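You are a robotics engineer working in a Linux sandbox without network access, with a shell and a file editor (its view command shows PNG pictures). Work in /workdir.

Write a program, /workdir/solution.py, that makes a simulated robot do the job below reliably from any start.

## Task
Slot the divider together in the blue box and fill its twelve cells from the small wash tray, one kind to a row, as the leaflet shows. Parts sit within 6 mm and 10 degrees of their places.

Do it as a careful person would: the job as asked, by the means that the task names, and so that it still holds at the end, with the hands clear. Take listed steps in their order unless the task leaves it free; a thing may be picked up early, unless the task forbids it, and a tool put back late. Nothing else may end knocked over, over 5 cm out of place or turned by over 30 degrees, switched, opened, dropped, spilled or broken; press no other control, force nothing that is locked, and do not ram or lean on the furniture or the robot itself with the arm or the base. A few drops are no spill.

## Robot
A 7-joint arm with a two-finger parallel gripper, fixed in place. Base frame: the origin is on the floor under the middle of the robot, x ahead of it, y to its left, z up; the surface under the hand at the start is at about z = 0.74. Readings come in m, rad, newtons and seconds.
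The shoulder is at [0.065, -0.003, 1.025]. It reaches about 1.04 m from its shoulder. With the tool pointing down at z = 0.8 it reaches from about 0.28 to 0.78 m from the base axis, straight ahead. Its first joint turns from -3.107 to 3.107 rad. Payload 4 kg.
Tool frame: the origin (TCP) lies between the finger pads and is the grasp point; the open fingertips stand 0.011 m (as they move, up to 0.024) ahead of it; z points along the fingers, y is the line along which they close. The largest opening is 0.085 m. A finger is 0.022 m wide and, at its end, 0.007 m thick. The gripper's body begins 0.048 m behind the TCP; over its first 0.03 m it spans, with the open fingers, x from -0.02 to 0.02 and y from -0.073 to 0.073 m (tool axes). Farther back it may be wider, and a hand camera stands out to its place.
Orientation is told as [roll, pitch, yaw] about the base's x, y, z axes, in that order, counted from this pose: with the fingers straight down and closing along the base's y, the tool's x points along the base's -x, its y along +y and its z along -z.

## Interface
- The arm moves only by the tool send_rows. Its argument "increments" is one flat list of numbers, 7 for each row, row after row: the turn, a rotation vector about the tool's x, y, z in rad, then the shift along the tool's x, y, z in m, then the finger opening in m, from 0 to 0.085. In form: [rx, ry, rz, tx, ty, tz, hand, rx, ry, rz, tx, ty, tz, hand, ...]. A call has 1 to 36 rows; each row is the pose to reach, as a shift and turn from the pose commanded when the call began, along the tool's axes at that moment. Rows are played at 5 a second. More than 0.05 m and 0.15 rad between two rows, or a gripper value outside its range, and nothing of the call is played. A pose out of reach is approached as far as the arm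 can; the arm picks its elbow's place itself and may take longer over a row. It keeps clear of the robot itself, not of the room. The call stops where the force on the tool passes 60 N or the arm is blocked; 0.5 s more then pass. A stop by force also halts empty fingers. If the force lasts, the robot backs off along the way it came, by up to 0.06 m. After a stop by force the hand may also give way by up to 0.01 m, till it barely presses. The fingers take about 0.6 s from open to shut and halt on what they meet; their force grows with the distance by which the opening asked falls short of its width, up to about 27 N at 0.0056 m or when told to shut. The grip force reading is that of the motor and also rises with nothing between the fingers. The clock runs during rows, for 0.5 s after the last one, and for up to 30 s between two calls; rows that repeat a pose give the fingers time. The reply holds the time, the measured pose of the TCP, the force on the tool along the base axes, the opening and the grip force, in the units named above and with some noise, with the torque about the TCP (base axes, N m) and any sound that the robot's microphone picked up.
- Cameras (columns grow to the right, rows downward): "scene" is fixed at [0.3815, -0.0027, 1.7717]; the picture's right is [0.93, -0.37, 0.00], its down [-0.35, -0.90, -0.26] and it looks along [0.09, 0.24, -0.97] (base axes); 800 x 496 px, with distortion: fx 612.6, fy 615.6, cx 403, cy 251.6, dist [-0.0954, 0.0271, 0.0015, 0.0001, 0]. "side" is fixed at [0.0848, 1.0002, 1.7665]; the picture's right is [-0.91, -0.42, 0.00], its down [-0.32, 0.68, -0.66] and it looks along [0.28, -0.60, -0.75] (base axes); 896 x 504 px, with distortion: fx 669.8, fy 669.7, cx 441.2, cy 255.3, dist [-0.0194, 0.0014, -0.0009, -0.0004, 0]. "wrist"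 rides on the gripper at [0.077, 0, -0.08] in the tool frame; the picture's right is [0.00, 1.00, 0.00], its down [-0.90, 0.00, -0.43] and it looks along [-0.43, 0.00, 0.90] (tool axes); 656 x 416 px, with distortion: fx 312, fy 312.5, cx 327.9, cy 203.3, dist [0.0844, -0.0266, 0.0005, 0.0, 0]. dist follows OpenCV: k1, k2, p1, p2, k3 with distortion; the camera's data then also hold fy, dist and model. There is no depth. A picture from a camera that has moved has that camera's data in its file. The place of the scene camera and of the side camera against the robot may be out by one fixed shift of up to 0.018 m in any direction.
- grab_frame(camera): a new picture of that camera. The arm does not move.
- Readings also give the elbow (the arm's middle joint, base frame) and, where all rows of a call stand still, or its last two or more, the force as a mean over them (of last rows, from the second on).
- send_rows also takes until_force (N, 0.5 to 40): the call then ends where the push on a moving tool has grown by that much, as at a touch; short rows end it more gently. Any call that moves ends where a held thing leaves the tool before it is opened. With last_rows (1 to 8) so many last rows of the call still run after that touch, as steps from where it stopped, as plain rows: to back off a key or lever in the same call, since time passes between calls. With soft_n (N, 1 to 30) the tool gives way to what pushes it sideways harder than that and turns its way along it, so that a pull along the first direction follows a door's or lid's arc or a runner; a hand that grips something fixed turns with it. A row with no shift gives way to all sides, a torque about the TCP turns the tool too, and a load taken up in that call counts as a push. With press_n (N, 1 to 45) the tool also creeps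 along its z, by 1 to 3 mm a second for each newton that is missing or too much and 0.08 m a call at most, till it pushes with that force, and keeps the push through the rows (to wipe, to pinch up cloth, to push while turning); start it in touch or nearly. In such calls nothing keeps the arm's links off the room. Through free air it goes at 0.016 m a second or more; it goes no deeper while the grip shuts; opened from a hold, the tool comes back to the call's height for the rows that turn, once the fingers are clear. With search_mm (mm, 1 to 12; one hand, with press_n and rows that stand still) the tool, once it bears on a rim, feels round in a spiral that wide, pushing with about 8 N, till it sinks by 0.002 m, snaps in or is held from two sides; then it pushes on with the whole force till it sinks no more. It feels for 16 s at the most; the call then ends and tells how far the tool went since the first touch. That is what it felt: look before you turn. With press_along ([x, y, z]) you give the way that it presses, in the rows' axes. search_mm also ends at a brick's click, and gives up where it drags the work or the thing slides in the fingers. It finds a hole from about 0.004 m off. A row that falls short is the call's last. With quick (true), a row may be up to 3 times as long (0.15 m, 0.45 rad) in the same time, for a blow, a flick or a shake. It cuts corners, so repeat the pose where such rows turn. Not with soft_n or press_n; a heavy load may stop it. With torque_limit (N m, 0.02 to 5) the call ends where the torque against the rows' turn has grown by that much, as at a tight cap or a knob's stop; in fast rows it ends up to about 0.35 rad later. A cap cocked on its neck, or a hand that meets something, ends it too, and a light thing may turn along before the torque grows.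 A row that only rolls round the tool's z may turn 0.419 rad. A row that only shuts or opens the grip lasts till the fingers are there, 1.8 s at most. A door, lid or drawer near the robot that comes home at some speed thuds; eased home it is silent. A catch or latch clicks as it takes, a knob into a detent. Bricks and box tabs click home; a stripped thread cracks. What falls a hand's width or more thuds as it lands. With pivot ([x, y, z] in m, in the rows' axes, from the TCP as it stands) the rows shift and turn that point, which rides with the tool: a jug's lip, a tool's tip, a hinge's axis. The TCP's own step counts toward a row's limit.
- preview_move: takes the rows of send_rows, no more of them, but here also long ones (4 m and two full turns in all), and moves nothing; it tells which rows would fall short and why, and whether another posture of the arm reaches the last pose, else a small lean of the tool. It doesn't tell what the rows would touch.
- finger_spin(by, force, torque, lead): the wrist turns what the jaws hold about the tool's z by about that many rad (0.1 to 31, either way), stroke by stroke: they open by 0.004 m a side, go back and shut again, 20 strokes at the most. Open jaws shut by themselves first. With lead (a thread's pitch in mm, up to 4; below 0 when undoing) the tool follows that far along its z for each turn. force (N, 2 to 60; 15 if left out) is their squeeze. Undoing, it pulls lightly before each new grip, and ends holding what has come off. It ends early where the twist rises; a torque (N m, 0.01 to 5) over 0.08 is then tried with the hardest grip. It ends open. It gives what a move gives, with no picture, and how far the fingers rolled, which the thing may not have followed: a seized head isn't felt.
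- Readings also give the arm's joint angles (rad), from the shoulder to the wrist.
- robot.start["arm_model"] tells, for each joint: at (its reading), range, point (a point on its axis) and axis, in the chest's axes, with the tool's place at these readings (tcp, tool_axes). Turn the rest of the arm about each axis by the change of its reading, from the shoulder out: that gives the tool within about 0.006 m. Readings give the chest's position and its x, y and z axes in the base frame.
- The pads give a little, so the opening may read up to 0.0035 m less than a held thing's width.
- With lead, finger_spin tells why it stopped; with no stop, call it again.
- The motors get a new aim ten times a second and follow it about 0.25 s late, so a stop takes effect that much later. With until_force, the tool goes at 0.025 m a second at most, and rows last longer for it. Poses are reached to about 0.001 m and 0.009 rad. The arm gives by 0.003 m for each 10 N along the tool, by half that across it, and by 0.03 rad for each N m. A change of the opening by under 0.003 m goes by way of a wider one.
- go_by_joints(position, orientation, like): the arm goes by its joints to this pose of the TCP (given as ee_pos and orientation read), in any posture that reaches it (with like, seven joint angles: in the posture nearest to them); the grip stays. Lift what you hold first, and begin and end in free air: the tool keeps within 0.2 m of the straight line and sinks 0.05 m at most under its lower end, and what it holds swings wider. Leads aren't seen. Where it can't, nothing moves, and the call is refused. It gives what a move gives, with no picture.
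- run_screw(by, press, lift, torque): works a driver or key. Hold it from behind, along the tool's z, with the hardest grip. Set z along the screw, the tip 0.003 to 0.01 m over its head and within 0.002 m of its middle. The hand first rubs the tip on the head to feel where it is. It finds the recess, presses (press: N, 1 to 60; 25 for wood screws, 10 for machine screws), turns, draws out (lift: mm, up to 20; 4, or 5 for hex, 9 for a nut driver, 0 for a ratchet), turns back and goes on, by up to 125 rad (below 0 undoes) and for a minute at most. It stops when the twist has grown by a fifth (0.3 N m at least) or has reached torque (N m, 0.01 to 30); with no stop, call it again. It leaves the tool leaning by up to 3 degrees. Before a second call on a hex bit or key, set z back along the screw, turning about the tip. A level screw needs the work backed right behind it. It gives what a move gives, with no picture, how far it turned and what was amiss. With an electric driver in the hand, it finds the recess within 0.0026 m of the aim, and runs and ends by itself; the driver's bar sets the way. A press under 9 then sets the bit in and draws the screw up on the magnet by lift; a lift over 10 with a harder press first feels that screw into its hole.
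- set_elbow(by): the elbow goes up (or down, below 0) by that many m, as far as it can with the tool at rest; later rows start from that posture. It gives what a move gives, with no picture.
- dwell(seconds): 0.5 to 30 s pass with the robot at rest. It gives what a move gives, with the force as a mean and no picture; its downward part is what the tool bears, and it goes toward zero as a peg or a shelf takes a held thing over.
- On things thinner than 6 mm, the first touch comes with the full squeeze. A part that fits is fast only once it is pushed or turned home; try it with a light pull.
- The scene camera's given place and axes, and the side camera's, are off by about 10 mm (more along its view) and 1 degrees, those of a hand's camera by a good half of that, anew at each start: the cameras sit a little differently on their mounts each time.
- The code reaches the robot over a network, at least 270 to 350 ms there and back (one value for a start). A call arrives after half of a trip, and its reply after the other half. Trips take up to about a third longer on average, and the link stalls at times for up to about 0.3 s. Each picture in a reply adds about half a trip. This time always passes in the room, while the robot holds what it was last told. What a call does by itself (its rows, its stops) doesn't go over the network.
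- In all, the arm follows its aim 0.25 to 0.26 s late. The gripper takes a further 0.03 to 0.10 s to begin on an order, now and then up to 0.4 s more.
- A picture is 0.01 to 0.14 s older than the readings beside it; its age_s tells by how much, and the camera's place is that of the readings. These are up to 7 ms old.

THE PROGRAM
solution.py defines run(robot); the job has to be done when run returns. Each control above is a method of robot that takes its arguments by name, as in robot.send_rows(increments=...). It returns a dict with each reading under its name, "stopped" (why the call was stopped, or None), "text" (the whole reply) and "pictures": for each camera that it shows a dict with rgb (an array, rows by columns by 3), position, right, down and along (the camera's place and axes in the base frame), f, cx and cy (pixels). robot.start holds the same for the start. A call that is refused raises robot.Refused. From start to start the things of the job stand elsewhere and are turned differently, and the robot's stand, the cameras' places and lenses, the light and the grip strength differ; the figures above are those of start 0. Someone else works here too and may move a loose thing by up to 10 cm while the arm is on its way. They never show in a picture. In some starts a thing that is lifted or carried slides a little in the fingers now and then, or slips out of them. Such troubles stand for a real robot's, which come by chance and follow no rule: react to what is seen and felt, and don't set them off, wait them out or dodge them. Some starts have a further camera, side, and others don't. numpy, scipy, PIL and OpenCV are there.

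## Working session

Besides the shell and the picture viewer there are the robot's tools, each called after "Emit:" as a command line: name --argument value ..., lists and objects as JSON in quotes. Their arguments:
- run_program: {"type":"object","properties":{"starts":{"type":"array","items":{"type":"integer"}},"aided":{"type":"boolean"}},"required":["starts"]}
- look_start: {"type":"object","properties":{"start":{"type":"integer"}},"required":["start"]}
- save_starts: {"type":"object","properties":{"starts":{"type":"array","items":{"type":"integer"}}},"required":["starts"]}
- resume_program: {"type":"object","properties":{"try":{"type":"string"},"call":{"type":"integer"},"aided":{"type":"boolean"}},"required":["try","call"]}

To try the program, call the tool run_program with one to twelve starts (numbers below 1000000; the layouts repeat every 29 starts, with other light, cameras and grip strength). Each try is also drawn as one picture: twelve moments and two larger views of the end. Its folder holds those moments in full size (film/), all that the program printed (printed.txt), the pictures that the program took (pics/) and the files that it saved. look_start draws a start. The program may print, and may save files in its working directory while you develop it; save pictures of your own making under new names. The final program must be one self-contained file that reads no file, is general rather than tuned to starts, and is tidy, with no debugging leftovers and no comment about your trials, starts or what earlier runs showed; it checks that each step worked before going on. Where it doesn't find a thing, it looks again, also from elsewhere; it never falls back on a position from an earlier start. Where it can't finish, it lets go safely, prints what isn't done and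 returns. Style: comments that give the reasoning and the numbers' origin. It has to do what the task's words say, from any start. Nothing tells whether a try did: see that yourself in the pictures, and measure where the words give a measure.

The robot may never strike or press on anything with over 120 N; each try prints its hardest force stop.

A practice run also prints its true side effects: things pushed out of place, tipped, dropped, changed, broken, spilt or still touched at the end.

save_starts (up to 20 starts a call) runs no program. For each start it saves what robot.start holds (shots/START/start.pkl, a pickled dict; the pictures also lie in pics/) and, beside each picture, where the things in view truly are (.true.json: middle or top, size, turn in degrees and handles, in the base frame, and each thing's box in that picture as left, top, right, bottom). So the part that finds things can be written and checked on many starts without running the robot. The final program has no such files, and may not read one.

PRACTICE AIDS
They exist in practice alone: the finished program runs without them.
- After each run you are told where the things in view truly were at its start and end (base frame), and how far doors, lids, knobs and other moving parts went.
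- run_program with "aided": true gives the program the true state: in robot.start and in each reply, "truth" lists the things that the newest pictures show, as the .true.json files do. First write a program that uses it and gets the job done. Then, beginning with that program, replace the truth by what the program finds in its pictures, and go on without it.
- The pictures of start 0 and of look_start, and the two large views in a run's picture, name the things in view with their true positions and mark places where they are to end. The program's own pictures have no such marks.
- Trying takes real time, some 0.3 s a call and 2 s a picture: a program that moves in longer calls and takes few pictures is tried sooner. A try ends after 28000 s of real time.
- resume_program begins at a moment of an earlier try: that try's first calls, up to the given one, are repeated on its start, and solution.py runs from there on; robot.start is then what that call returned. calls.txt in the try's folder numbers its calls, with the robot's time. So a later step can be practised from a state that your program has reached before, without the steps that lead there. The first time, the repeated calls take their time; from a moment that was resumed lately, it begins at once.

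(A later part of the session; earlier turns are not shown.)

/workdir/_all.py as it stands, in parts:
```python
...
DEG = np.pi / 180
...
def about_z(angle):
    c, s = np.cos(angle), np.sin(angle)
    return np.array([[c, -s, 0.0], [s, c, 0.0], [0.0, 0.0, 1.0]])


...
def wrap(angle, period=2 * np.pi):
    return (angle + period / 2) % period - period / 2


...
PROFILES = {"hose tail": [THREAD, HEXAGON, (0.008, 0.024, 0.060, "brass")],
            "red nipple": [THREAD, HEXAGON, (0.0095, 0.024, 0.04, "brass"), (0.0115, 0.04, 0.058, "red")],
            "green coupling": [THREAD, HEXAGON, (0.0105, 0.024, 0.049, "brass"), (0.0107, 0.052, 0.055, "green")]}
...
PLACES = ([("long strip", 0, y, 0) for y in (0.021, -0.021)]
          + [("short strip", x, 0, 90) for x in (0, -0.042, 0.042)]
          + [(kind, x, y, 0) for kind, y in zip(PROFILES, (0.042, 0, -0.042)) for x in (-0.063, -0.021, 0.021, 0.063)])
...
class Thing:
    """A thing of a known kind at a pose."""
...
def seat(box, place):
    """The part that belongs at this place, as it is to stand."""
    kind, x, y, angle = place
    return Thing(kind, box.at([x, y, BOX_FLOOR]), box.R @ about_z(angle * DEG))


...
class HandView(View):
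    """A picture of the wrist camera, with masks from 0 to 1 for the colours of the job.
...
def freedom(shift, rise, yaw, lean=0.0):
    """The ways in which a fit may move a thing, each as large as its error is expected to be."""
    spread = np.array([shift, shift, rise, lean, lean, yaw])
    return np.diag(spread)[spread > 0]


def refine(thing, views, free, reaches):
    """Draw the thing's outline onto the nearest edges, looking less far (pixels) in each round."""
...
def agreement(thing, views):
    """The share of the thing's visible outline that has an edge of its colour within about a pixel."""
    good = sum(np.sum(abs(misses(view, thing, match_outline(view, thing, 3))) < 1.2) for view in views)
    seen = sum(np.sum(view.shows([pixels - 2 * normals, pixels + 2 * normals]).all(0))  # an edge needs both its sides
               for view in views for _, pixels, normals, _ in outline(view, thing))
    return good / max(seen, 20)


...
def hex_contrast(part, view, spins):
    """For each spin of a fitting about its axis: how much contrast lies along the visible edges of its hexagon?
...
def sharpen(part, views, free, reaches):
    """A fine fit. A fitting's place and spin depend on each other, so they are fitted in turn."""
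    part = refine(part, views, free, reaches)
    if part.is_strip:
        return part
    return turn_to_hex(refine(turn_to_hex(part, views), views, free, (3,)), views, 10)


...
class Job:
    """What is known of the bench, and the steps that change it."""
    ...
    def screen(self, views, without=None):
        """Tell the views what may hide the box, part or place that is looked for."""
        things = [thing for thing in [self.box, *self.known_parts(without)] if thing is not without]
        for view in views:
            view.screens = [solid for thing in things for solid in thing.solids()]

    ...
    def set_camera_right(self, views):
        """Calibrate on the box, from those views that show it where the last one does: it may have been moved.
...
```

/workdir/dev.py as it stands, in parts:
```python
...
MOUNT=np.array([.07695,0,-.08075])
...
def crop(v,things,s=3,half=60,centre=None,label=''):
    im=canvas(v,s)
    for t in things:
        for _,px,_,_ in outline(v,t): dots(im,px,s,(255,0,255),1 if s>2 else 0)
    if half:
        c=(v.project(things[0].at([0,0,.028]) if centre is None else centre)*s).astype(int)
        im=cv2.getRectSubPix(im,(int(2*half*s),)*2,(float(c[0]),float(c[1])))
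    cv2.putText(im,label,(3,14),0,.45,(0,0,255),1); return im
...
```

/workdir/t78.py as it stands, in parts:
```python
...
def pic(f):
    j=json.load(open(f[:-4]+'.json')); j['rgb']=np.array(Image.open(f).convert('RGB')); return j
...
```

View /workdir/v/ends.png

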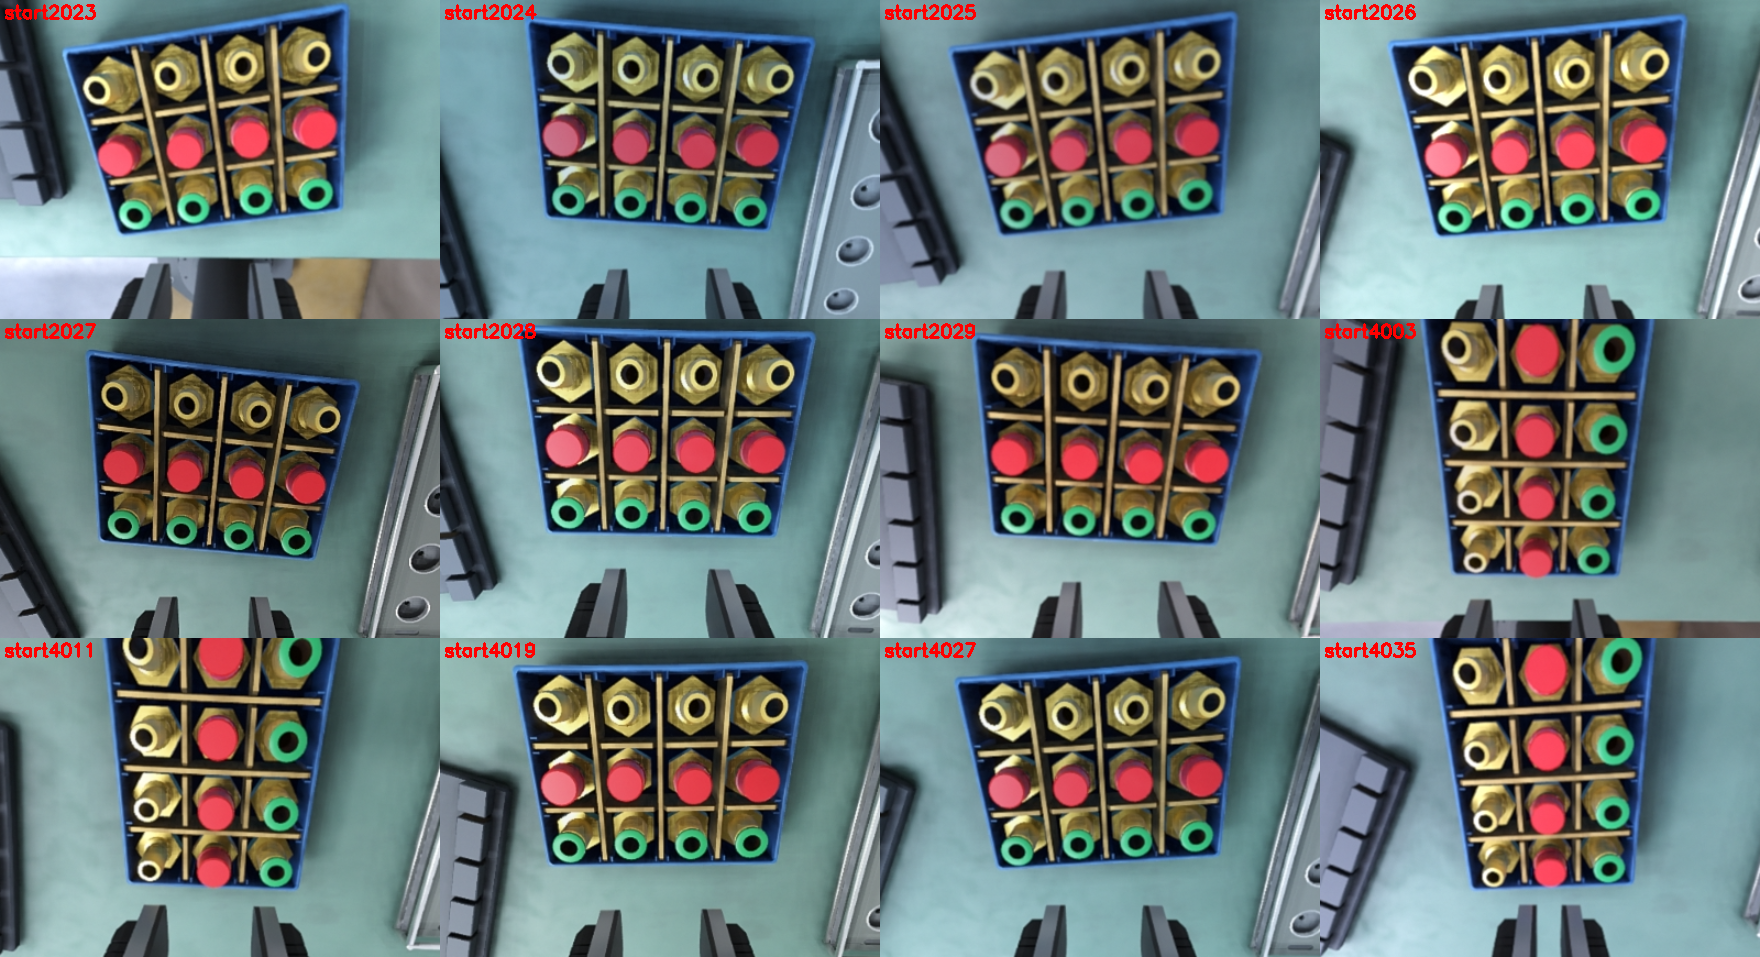

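View /workdir/runs/039_start4035/film.png

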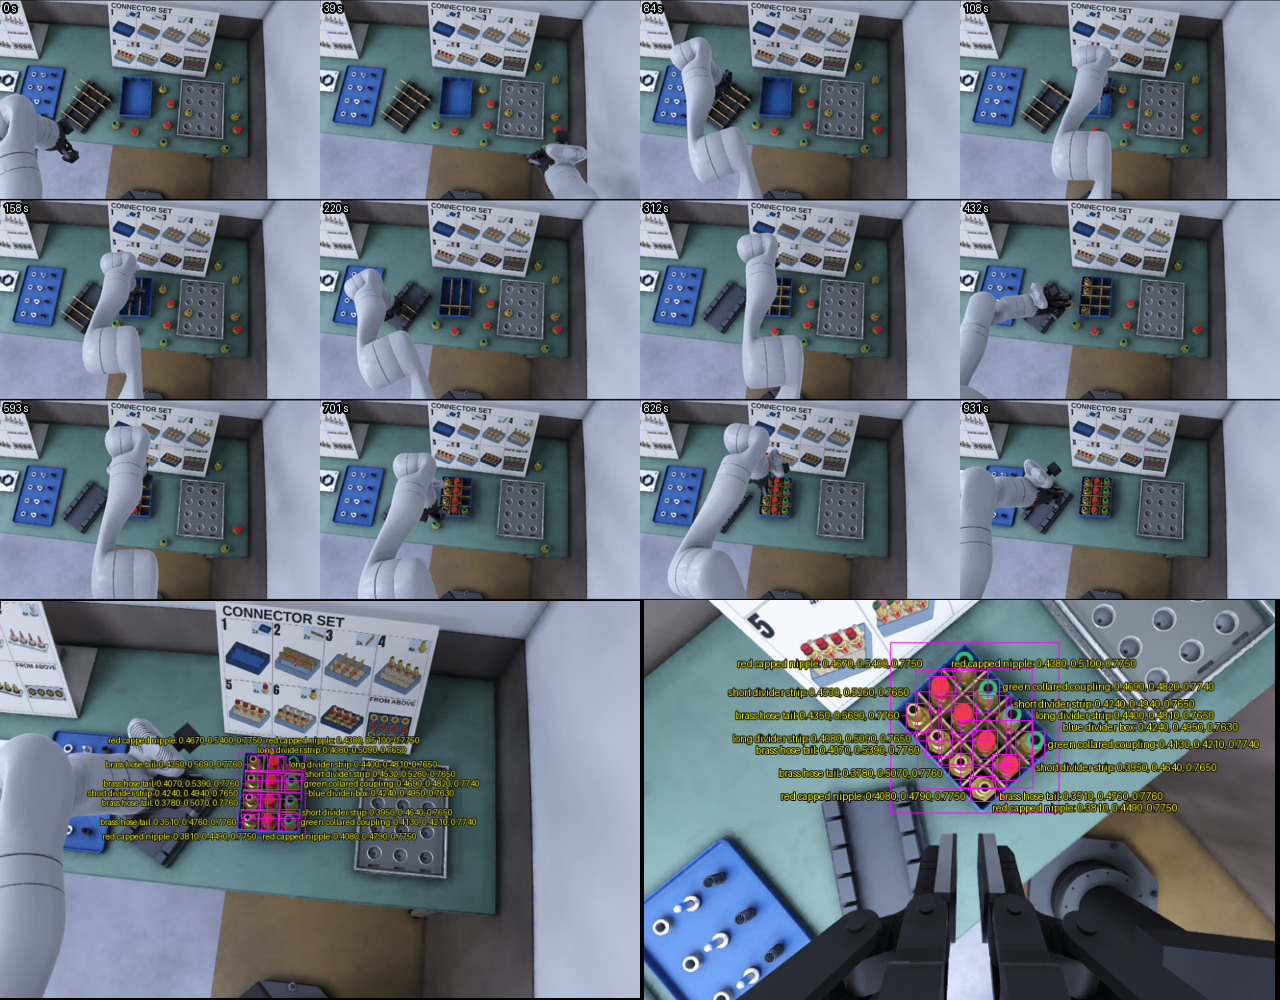

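```bash
cd /workdir && kill $(cat v/mem.pid); sed -n 350,560p src/h_job.py | grep -v "#DBG"; grep -n "def sits_at" -A10 src/*.py
```

```text
    # ---- Placing a part ----------------------------------------------------------------------------------------------

    def lower(self, goal, entry):
        """Lower the held part by touch from `entry` over the goal. Returns (landed, the way off what stopped it)."""
        arm, pose = self.arm, hand_for(self.held, goal)
        self.travel(raised(pose, lift_for(goal)))
        free_force, free_moment = arm.rest()
        arm.settle(raised(pose, entry))
        for _ in range(5):
            self.check_hold()
            if arm.creep(raised(pose, -0.007), 3, 0.002):  # there was nothing under it
                return False, np.zeros(3)
            self.check_hold()
            if arm.p[2] - pose[0][2] < 0.002:
                return True, np.zeros(3)
            force, moment = arm.rest(sink=0.0015)  # after a mere graze the push is gone; on an edge it grows
            force, moment = force - free_force, moment - free_moment
            # At about 0.1 N m a part begins to turn in the pads, which at a strip's end takes little more than 1 N.
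            if force[2] > (0.7 if np.linalg.norm(moment) > 0.07 else 1.5):
                break
        # The moment about the part's middle tells on which side it bears.
        middle = self.held.carried(arm.p, arm.R).middle - arm.p
        bears_at = np.cross(UP, moment - np.cross(middle, force))
        # A part that slid down in the fingers lands early; the lowest edge that could stop it is 19 mm up.
        return arm.p[2] - pose[0][2] < (0.012 if goal.lean < FALLEN else 0.007), -unit(bears_at + 1e-9)

    def let_go(self):
        arm = self.arm
        part, self.held = self.held.carried(arm.p, arm.R), None
        arm.rest(arm.width + RELEASE)
        arm.creep(raised(arm.aim, 0.02), 12)
        arm.rise(lift_for(part) - 0.02)

    def set_down(self, goal):
        landed, _ = self.lower(goal, 0.02)
        if not landed and goal is not self.source:
            self.bumps += goal.solids()
            raise Trouble(f"a {goal.kind} cannot be set down there")
        self.let_go()
        self.parts.append(goal)

    def put_in(self, places):
        """Put the held part into the handiest of these places, and return that. Nothing is forced.

        A part that comes down on an edge is lifted, aimed anew and moved off that edge by a share of its play.
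        """
        nudge = np.zeros(3)
        for _ in range(7):
            choices = {goal: place for place in places for goal in turned_copies(seat(self.box, place))}
            cost, choice = self.planner().best_goal(self.held, list(choices))
            if cost == np.inf:
                raise Trouble("the hand has no room at the box")
            before = self.box
            self.track_box(hand_for(self.held, choice)[1])
            if np.abs(self.box.corners() - before.corners()).max() > 0.008:  # moved too far for the choice to hold
                continue
            goal = choice.seen_from(before.p, before.R).carried(self.box.p + nudge, self.box.R)
            # A strip meets the rim 40 mm over its seat, a fitting's hexagon meets the divider 24 mm over it.
            landed, away = self.lower(goal, 0.044 if goal.is_strip else 0.03)
            if landed:
                self.let_go()
                return choices[choice]
            part = self.held.carried(self.arm.p, self.arm.R)
            over_rim = part.p[2] - BENCH_Z - BOX_HEIGHT
            if over_rim > 0.012:
                raise Trouble("something is in the way in the box")
            if over_rim < -0.012 and part.is_strip:  # it is in its slots but askew, which only a new grip can mend
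                raise Trouble(f"a {part.kind} wedges in the box")
            nudge += (0.0009 if goal.is_strip else 0.0015) * away
            self.arm.rise(lift_for(part))
        raise Trouble(f"a {self.held.kind} does not go in")

    def confirm(self, place):
        """Look at the part just placed, and in doubt at the whole box from three sides."""
        self.done.add(place)
        if not self.is_seated(place, [self.track_box(tool_axes(yaw_and_tilt(self.arm.R)[0]))]):
            self.check_box()

    # ---- Choosing the next step --------------------------------------------------------------------------------------

    def plan(self, part, places):
        """The next move for a part, as (hold, opening, where to set it down), or None if it cannot be gripped.

        Best is straight into one of the places, with no setting down. Next is to stand it on bare bench, where it
        can be gripped anew. Last is to lay it somewhere from where it can be raised.
        """
        planner, lying = self.planner(part), part.lean > FALLEN
        # The tips stay above the rack's combs (16 mm up a strip) and the box's rim (40 mm up a fitting).
        depths = (0.017, 0.026) if part.is_strip else (0.043, 0.049)
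        choices = [top_grips(part, lowest) for lowest in depths if part.lean < 50 * DEG]
        if part.is_strip and part.lean > 60 * DEG and part.p[2] > BENCH_Z + 0.04:
            choices.append(scoop_grips(part))
        seats = [goal for place in places for goal in turned_copies(seat(self.box, place))]
        for holds in choices if part.is_strip or not lying else ():
            plan = planner.transfer(part, holds, seats)
            if plan:
                return *plan[:2], None

        if lying and not part.is_strip:
            choices.append(lying_grips(part, (10, 25, 38, 46, 54, 62, 70)))
        stands = planner.stands(part)
        costs = [3 * np.linalg.norm(goal.p - self.box.p) + 10 * goal.lean for goal in stands]
        for holds in choices:
            plan = planner.transfer(part, holds, stands, costs)
            if plan:
                return plan
        if not lying:
            return None

        beds = planner.rim_beds(part, self.box) if part.is_strip and places else planner.bench_beds(part)
        if part.is_strip:
            choices = [flat_grips(part)]
        else:
            steep = lying_grips(part, range(60, 150, 10)) + lying_grips(part, range(90, 150, 10), by_foot=True)
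            choices = [steep, end_grips(part)]
        # The longer there is no headway, the more chance has a say, so that no useless move is repeated.
        costs = np.add(list(beds.values()), self.random.uniform(0, self.effort, len(beds)))
        plans = (planner.transfer(part, holds, list(beds), costs) for holds in choices)
        return next(filter(None, plans), None)

    def move_on(self, part, places):
        """Bring a part one move nearer to these places, or with no places out of the way. False if it cannot be."""
        if part.lean > 0.1 * DEG:
            self.inspect(part)
        plan = self.plan(part, places)
        if not plan:
            return False
        held, opening, goal = plan
        self.pick(part, held, opening)
        if goal:
            self.set_down(goal)
        else:
            self.confirm(self.put_in(places))
        return True

    def drag(self, part, pose, shift):
        """Feel for the part with shut tips and draw it along, pressing by 2 mm, which is a few newtons."""
        self.travel(raised(pose, 0.08), 0.0)
        self.arm.creep(raised(pose, 0.008))
        if not self.arm.creep(raised(pose, -0.008), 3, 0.002):
            p, R = raised(self.arm.aim, -0.002)
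            self.arm.play([(p, R)])
            self.arm.creep((p + shift, R), 10, 0.002)
        self.arm.rise(0.08)
        part.p = part.p + shift  # a guess, to be inspected

    def make_room(self, part):
        """Free a part that cannot be gripped: drag it, or else (and every fourth time) take a neighbour away."""
        stroke = part.lean > 15 * DEG and self.effort % 4 < 3 and self.planner(part).stroke(part)
        if stroke:
            self.drag(part, *stroke)
            return True
        seated = {seat(self.box, place): place for place in self.done if place[0] in PROFILES}
        apart = {other: np.linalg.norm(other.at(0.04 * UP) - part.at(0.04 * UP)) for other in [*self.parts, *seated]}
        for other in sorted((other for other in apart if 0 < apart[other] < 0.09), key=apart.get):
            if other in seated:
                self.done.remove(seated[other])
                self.parts.append(other)
            if self.move_on(other, []):
                return True
        return False

    def step(self, kind):
        """Make one move towards placing a part of this kind. Whatever lies loose in the box comes first."""
        def rank(part):
            # A fallen strip goes first, as it needs room across the box; a fallen fitting last, when its
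            # neighbours are gone. Otherwise the nearest part goes first.
            return (part.lean > 5 * DEG) != part.is_strip, np.linalg.norm(part.p - SHOULDER)

        places = [place for place in PLACES if place[0] == kind and place not in self.done]
        strays = [part for part in self.parts if (abs(self.box.local(part.middle)[:2]) < BOX_HALF + 0.005).all()]
        parts = sorted(strays or [part for part in self.parts if part.kind == kind], key=rank)
        if any(self.move_on(part, places if part.kind == kind else []) for part in parts):
            return
        if not any(self.make_room(part) for part in parts):
            raise Trouble(f"no {kind} can be taken" if parts else f"a {kind} is missing")

    def make_safe(self):
        """Get the hand above everything, in a known posture, and put back what it holds."""
        self.arm.rest()
        with contextlib.suppress(Trouble):
            self.check_hold()
        lowest = self.held.carried(*self.arm.aim).bottom if self.held else self.arm.p[2] - 0.05
        if lowest < CARRY_Z:
            self.arm.play(self.arm.way_up(CARRY_Z - lowest))
        if self.arm.is_tangled():
            self.reset_posture()
        if self.held:
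            self.set_down(self.source)

    def work(self):
        """Fill the places in the leaflet's order, until a last look from three sides finds all in order."""
        kinds = list(dict.fromkeys(place[0] for place in PLACES))
        surveyed, most_done = False, 0
        while True:
            left = [place[0] for place in PLACES if place[0] in kinds and place not in self.done]
            try:
                if not surveyed or self.arm.is_tangled():
                    self.make_safe()
                if not surveyed:
                    self.survey()
                    surveyed = True
                elif left:
                    self.step(left[0])
                else:
                    self.check_box()
src/d_edges.py:135:def sits_at(part, goal):
src/d_edges.py-136-    """The task's 6 mm and 10 degrees, less a margin for the error of measuring."""
src/d_edges.py-137-    return (part.kind == goal.kind and np.linalg.norm(part.middle - goal.middle) < 0.0055 and part.lean < 8 * DEG
src/d_edges.py-138-            and abs(wrap(part.yaw - goal.yaw, symmetry(part.kind))) < 7.5 * DEG)
src/d_edges.py-139-
src/d_edges.py-140-
src/d_edges.py-141-def laid_flat(strip, foot, towards):
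src/d_edges.py-142-    """The strip with the same face up as now, lying level from its foot in this direction."""
src/d_edges.py-143-    face = np.sign(strip.R[2, 1]) * UP
src/d_edges.py-144-    return Thing(strip.kind, foot + STRIP_THICK / 2 * UP, np.c_[np.cross(face, towards), face, towards])
src/d_edges.py-145-
```

```bash
cd /workdir && ls runs/039_start4035 runs/039_start4035/film | head -30; cat > t79.py <<'E'
from t78 import *
def fixof(d):
    F=sorted(glob.glob(f'{d}/pics/*_wrist.png'))
    j=Job.__new__(Job); j.done=set(); j.box=None; j.fix=np.zeros(6); j.parts=[]
    V=[HandView(pic(f),np.zeros(6),MOUNT,0.01) for f in F[1:14]]
    any(map(j.note_box,reversed(V[:10]))); j.set_camera_right(V); j.done=set(PLACES); return j,F
def measure(j,F,w):
    V=[HandView(pic(f),j.fix,MOUNT,w) for f in F]; j.screen(V,j.box)
    j.box=refine(j.box,V,freedom(.005,0,.05),(12,6,3)); out=[]
    for place in PLACES:
        if place[0] in PROFILES:
            g=seat(j.box,place); j.screen(V,place); p=sharpen(g,V,freedom(0.002,0,0.02),(6,4,3))
            out.append([np.linalg.norm(p.middle-g.middle)*1e3,wrap(p.yaw-g.yaw,np.pi/3)/DEG,agreement(p,V)])
    return np.array(out),agreement(j.box,V)
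def one(d):
    j,F=fixof(d); m,a=measure(j,F[-3:],0.01 if '4035' in d else .035)
    s=f'{d} box fit {a:.2f}  worst mm {m[:,0].max():.1f}  worst deg {abs(m[:,1]).max():.1f} | greens mm {m[8:,0].max():.1f} deg {abs(m[8:,1]).max():.1f} least fit {m[:,2].min():.2f}'
    return s
if __name__=='__main__':
    with Pool(2) as p:
        for r in p.imap(one,sorted(glob.glob('runs/039_*'))): print(r)
E
./py t79.py; awk '$2>740' runs/039_start4035/calls.txt | awk '{printf "%s:%s ",$2,substr($4,1,4)}'
```

```text
runs/039_start4035:
calls.txt
film
film.png
pics
printed.txt
solution.py

runs/039_start4035/film:
00_0s.png
01_39s.png
02_84s.png
03_108s.png
04_158s.png
05_220s.png
06_312s.png
07_432s.png
08_593s.png
09_701s.png
10_826s.png
11_931s.png
runs/039_start2023 box fit 0.97  worst mm 1.9  worst deg 6.9 | greens mm 1.2 deg 5.8 least fit 0.68
runs/039_start2024 box fit 0.97  worst mm 3.9  worst deg 2.4 | greens mm 0.6 deg 1.1 least fit 0.70
runs/039_start2025 box fit 0.92  worst mm 3.6  worst deg 2.4 | greens mm 3.6 deg 1.8 least fit 0.70
runs/039_start2026 box fit 0.97  worst mm 1.8  worst deg 3.1 | greens mm 0.8 deg 3.1 least fit 0.72
runs/039_start2027 box fit 0.98  worst mm 1.7  worst deg 1.4 | greens mm 1.2 deg 0.9 least fit 0.62
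runs/039_start2028 box fit 0.97  worst mm 2.7  worst deg 1.8 | greens mm 0.9 deg 0.8 least fit 0.72
runs/039_start2029 box fit 0.97  worst mm 1.9  worst deg 2.3 | greens mm 1.6 deg 1.3 least fit 0.64
runs/039_start4003 box fit 0.98  worst mm 1.9  worst deg 5.9 | greens mm 1.9 deg 5.9 least fit 0.62
runs/039_start4011 box fit 0.97  worst mm 1.3  worst deg 2.4 | greens mm 1.3 deg 2.4 least fit 0.61
runs/039_start4019 box fit 0.98  worst mm 2.4  worst deg 3.1 | greens mm 2.4 deg 1.2 least fit 0.67
runs/039_start4027 box fit 0.96  worst mm 2.7  worst deg 2.3 | greens mm 1.5 deg 2.3 least fit 0.74
runs/039_start4035 box fit 0.98  worst mm 1.9  worst deg 6.0 | greens mm 1.9 deg 6.0 least fit 0.61
743.2:send 743.5:grab 745.3:send 748.0:send 749.0:send 751.0:send 753.1:send 754.8:send 758.1:send 758.5:grab 760.7:send 762.3:send 765.2:send 766.3:send 770.6:send 772.5:send 774.3:send 775.9:send 777.6:send 777.9:grab 782.6:send 783.0:grab 785.6:send 788.2:send 789.2:send 790.3:send 792.1:send 794.1:send 795.8:send 798.6:send 800.4:set_ 800.7:grab 802.5:send 804.2:send 807.0:send 808.0:send 812.4:send 814.3:send 816.1:send 817.7:send 819.8:send 820.1:grab 825.6:send 827.3:set_ 827.7:grab 831.1:send 831.4:grab 834.7:send 835.0:grab 841.4:send 843.2:send 848.7:send 849.0:grab 852.8:send 853.2:grab 855.6:send 855.9:grab 858.7:send 859.0:grab 862.7:send 864.9:set_ 865.2:grab 868.0:send 868.3:grab 870.7:send 871.0:grab 873.1:send 873.5:grab 876.0:send 876.3:grab 877.9:send 878.2:grab 882.5:send 882.8:grab 886.6:send 886.9:grab 890.5:send 890.8:grab 894.1:send 894.4:grab 897.8:send 898.2:grab 911.0:send 911.4:grab 914.7:send 915.0:grab 918.4:send 918.7:grab 925.8:send 930.6:send 
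```

```bash
cd /workdir && cat > t80.py <<'E'
from t79 import *
rows=[]
for d,sl,w in (('runs/039_start4003',np.s_[-3:],.035),('runs/039_start4035',np.s_[-3:],.01),('runs/039_start4035',np.s_[-21:-18],.035)):
    j,F=fixof(d); m,a=measure(j,F[sl],w); P=[p for p in PLACES if p[0] in PROFILES]
    print(d,m[:,1]); k=abs(m[:,1]).argmax(); g=seat(j.box,P[k]); print('  ',P[k],g.p*1e3,m[k])
    V=[HandView(pic(f),j.fix,MOUNT,w) for f in F[sl]]; j.screen(V,P[k])
    g=refine(g,V,freedom(.002,0,0),(6,4,3))
    sp=np.arange(-12,13,2)*DEG
    for v in V: print('     ',hex_contrast(g,v,sp))
    for v in V: v.rgb=(255*(v.rgb/255.)**.6).astype(np.uint8)
    rows.append(np.hstack([crop(v,[g],6,32) for v in V]))
cv2.imwrite('v/a.png',np.vstack(rows))
E
./py t80.py
```

```text
runs/039_start4003 [-0.89  0.15  0.41  1.39  0.03 -1.44  0.42 -0.61 -5.85 -0.28 -0.06 -0.94]
   ('green coupling', -0.063, -0.042, 0) [438.2  402.19 746.  ] [ 1.17 -5.85  0.84]
      [3.34 3.4  3.53 3.56 3.56 3.54 3.47 3.52 3.52 3.45 3.33 3.23 3.1 ]
      [2.41 2.46 2.48 2.55 2.43 2.43 2.47 2.41 2.45 2.48 2.52 2.56 2.51]
      [2.22 2.26 2.3  2.38 2.43 2.42 2.33 2.3  2.3  2.3  2.18 2.15 2.18]
runs/039_start4035 [-0.98 -0.18 -0.42 -0.45 -0.63  0.83 -1.45  0.07 -5.96 -1.48  0.08 -0.2 ]
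   ('green coupling', -0.063, -0.042, 0) [412.21 419.89 746.  ] [ 0.52 -5.96  0.84]
      [3.41 3.38 3.47 3.51 3.48 3.44 3.44 3.52 3.44 3.42 3.3  3.15 3.17]
      [2.36 2.34 2.34 2.35 2.36 2.31 2.34 2.34 2.33 2.29 2.31 2.36 2.32]
      [2.73 2.79 2.86 2.93 2.88 2.91 2.88 2.8  2.77 2.7  2.65 2.65 2.62]
runs/039_start4035 [-0.41  0.14  0.26 -0.55  1.28  0.65 -1.47 -0.14 -6.4  -1.17 -0.07 -1.07]
   ('green coupling', -0.063, -0.042, 0) [412.16 419.99 746.  ] [ 0.53 -6.4   0.84]
      [3.31 3.35 3.45 3.46 3.41 3.38 3.38 3.42 3.34 3.29 3.15 3.03 2.97]
      [2.41 2.38 2.44 2.44 2.44 2.41 2.45 2.42 2.43 2.42 2.4  2.46 2.42]
      [2.76 2.87 2.9  2.96 2.93 2.92 2.92 2.84 2.8  2.73 2.69 2.66 2.66]
```

View /workdir/v/a.png

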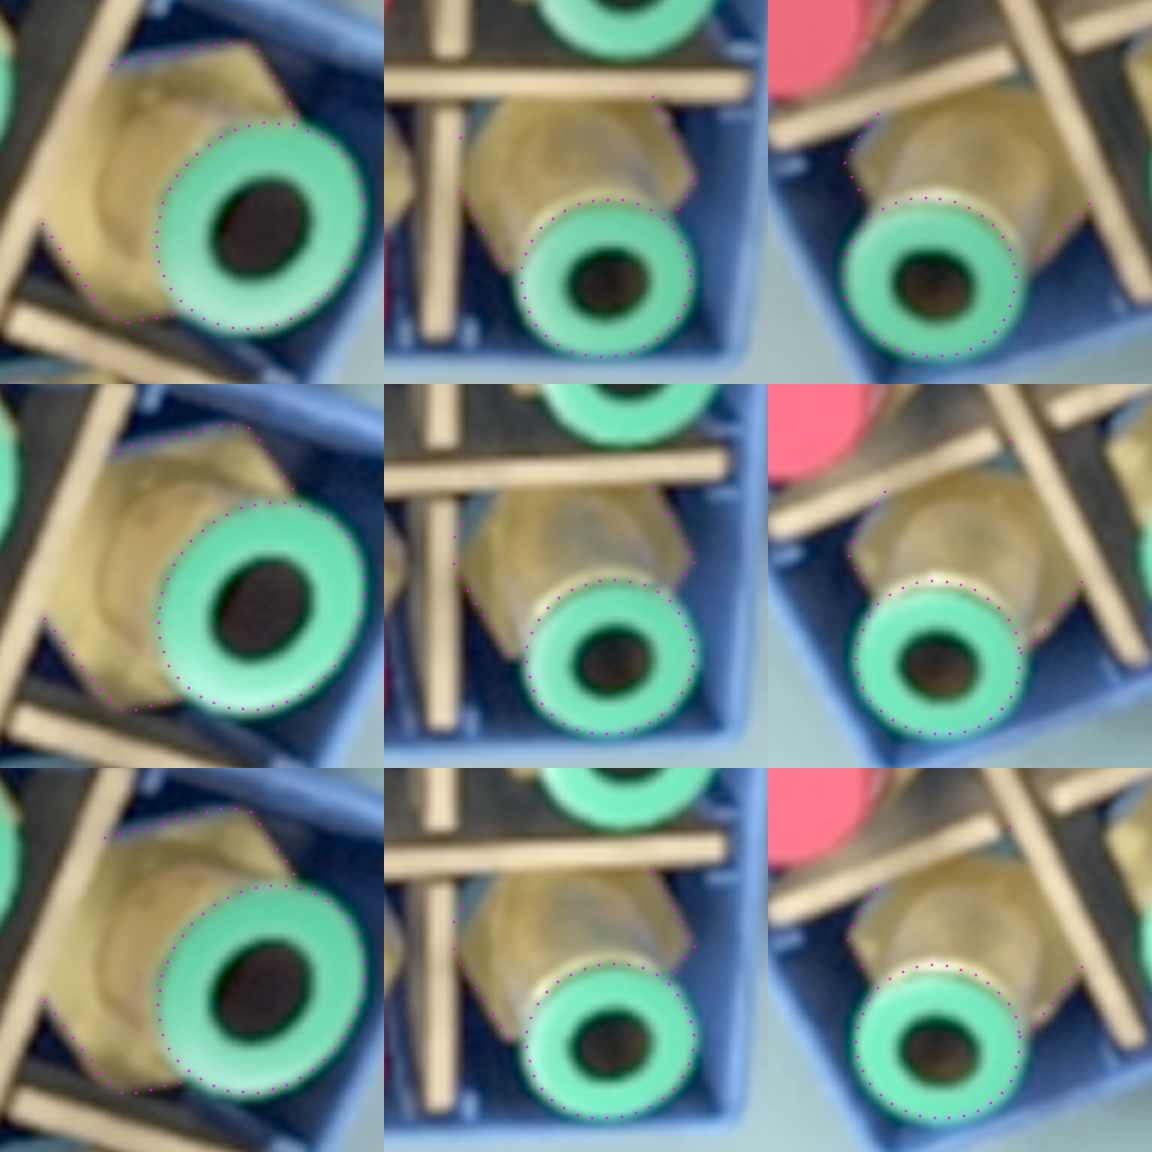

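```bash
cd /workdir && cat > t81.py <<'E'
from t79 import *
def one(d):
    j,F=fixof(d); V=[HandView(pic(f),j.fix,MOUNT,.01 if '4035' in d else .035) for f in F[-3:]]; j.screen(V,j.box)
    j.box=refine(j.box,V,freedom(.005,0,.05),(20,12,6,3)); out=[]
    for place in PLACES:
        if place[0] in PROFILES:
            g=seat(j.box,place); j.screen(V,place); r=[]
            for off in (0,12):   # off: pretend that the seat is turned, so that the part is wrong by that much
                h=Thing(g.kind,g.p,g.R@about_z(off*DEG))
                p=sharpen(h,V,freedom(0.002,0,0.02),(6,4,3)); q=refine(p,V,freedom(0.002,0,0.1),(3,3))
                r+=[wrap(x.yaw-g.yaw,np.pi/3)/DEG for x in (p,q)]
            out.append(r)
    return d,np.array(out)
if __name__=='__main__':
    with Pool(2) as p: R=p.map(one,sorted(glob.glob('runs/039_*')+glob.glob('runs/037_start201*')))
    for d,m in R:
        k=abs(m).max(1)>3
        if k.any(): print(d,np.nonzero(k)[0],m[k].round(1).tolist())
    A=np.vstack([m for _,m in R]); print(len(A),np.sqrt((A**2).mean(0)),abs(A).max(0))
E
time ./py t81.py
```

```text
runs/037_start2012 [0] [[1.2, 3.2, 1.1, 3.3]]
runs/037_start2015 [6 8] [[-1.6, -5.6, -1.2, -5.5], [3.1, 2.9, 2.7, 2.9]]
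runs/037_start2016 [4 8] [[-0.8, -3.4, -0.4, -3.0], [-3.0, -0.6, -2.9, -0.2]]
runs/037_start2017 [4] [[-1.3, -2.8, -1.9, -3.0]]
runs/037_start2019 [7] [[2.9, 2.0, 3.2, 2.1]]
runs/039_start2023 [ 3 11] [[6.9, 6.5, 6.5, 6.5], [5.9, 4.2, 5.5, 4.3]]
runs/039_start2025 [6] [[0.0, -4.1, 0.3, -4.7]]
runs/039_start2026 [ 8 11] [[1.0, -3.3, 1.3, -2.5], [-3.1, -2.0, -3.2, -2.0]]
runs/039_start2029 [7] [[1.5, 3.2, 1.5, 3.2]]
runs/039_start4003 [8] [[-5.8, -5.2, -6.1, -4.8]]
runs/039_start4019 [4] [[-3.1, -0.3, -2.7, -0.3]]
runs/039_start4035 [8] [[-6.0, -5.4, -5.9, -5.4]]
252 [1.25 1.54 1.23 1.51] [6.87 6.52 6.49 6.51]
real	2m9.106s
user	3m44.651s
sys	0m0.476s
```

```bash
cd /workdir && cmp solution.py runs/039_start4035/solution.py && echo same && sed -n 1,30p solution.py && tail -32 solution.py
```

```text
same
"""Slot the divider together in the blue box and fill its twelve cells.

The leaflet's order is kept: two long strips, three short strips, a row of hose tails at the
back, a row of red nipples in the middle and a row of green couplings in front.

* The fixed camera may be out by 2 cm, so it only serves to find the bench. All else is measured
  with the wrist camera, by fitting the known shapes of the things to edges in its pictures.
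* Grips and paths are checked against a model of what was seen: walls, leaflet, box and parts.
* Every part is looked at again just before it is taken, and the box just before it is entered.
  Near things the hand moves under a force guard. A part counts as done once the box's floor
  was felt under it and it was seen in its place.
* Any surprise raises Trouble. The hand then puts back what it holds and surveys the bench anew.

Units are m, rad and N. A pose is a pair (p, R): a place, and a matrix whose columns are the axes.
"""
import collections
import contextlib
import functools
import itertools

import cv2
import numpy as np
from scipy import ndimage
from scipy.optimize import least_squares
from scipy.spatial.transform import Rotation


class Trouble(Exception):
    """What was seen or felt is not what the plan expected."""

            most_done = max(most_done, len(self.done))
            if self.effort > PATIENCE:  # the other rows can be filled without this one, but none without the divider
                if not left or left[0] in STRIP_HALF:
                    raise Trouble("no headway is being made")
                kinds.remove(left[0])
                self.effort = 0

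    def withdraw(self):
        """End with an empty hand, high over the bench."""
        with contextlib.suppress(Trouble, self.robot.Refused):
            self.make_safe()
        with contextlib.suppress(Trouble, self.robot.Refused):
            if self.held:  # it could not be put back, so it is lowered onto whatever is under it
                self.arm.creep(raised(self.arm.aim, BENCH_Z - self.arm.p[2]))
                self.let_go()
            self.travel(self.home())


def run(robot):
    job = Job(robot)
    try:
        job.begin()
        job.work()
    except (Trouble, robot.Refused) as trouble:
        print(f"Cannot go on: {trouble}")
    if job.bench:
        job.withdraw()
    missing = collections.Counter(place[0] for place in PLACES if place not in job.done)
    if missing:
        print("Not in place:", ", ".join(f"{count} x {kind}" for kind, count in missing.items()))
    else:
        print("The divider and all twelve fittings were seen in their places.")
```

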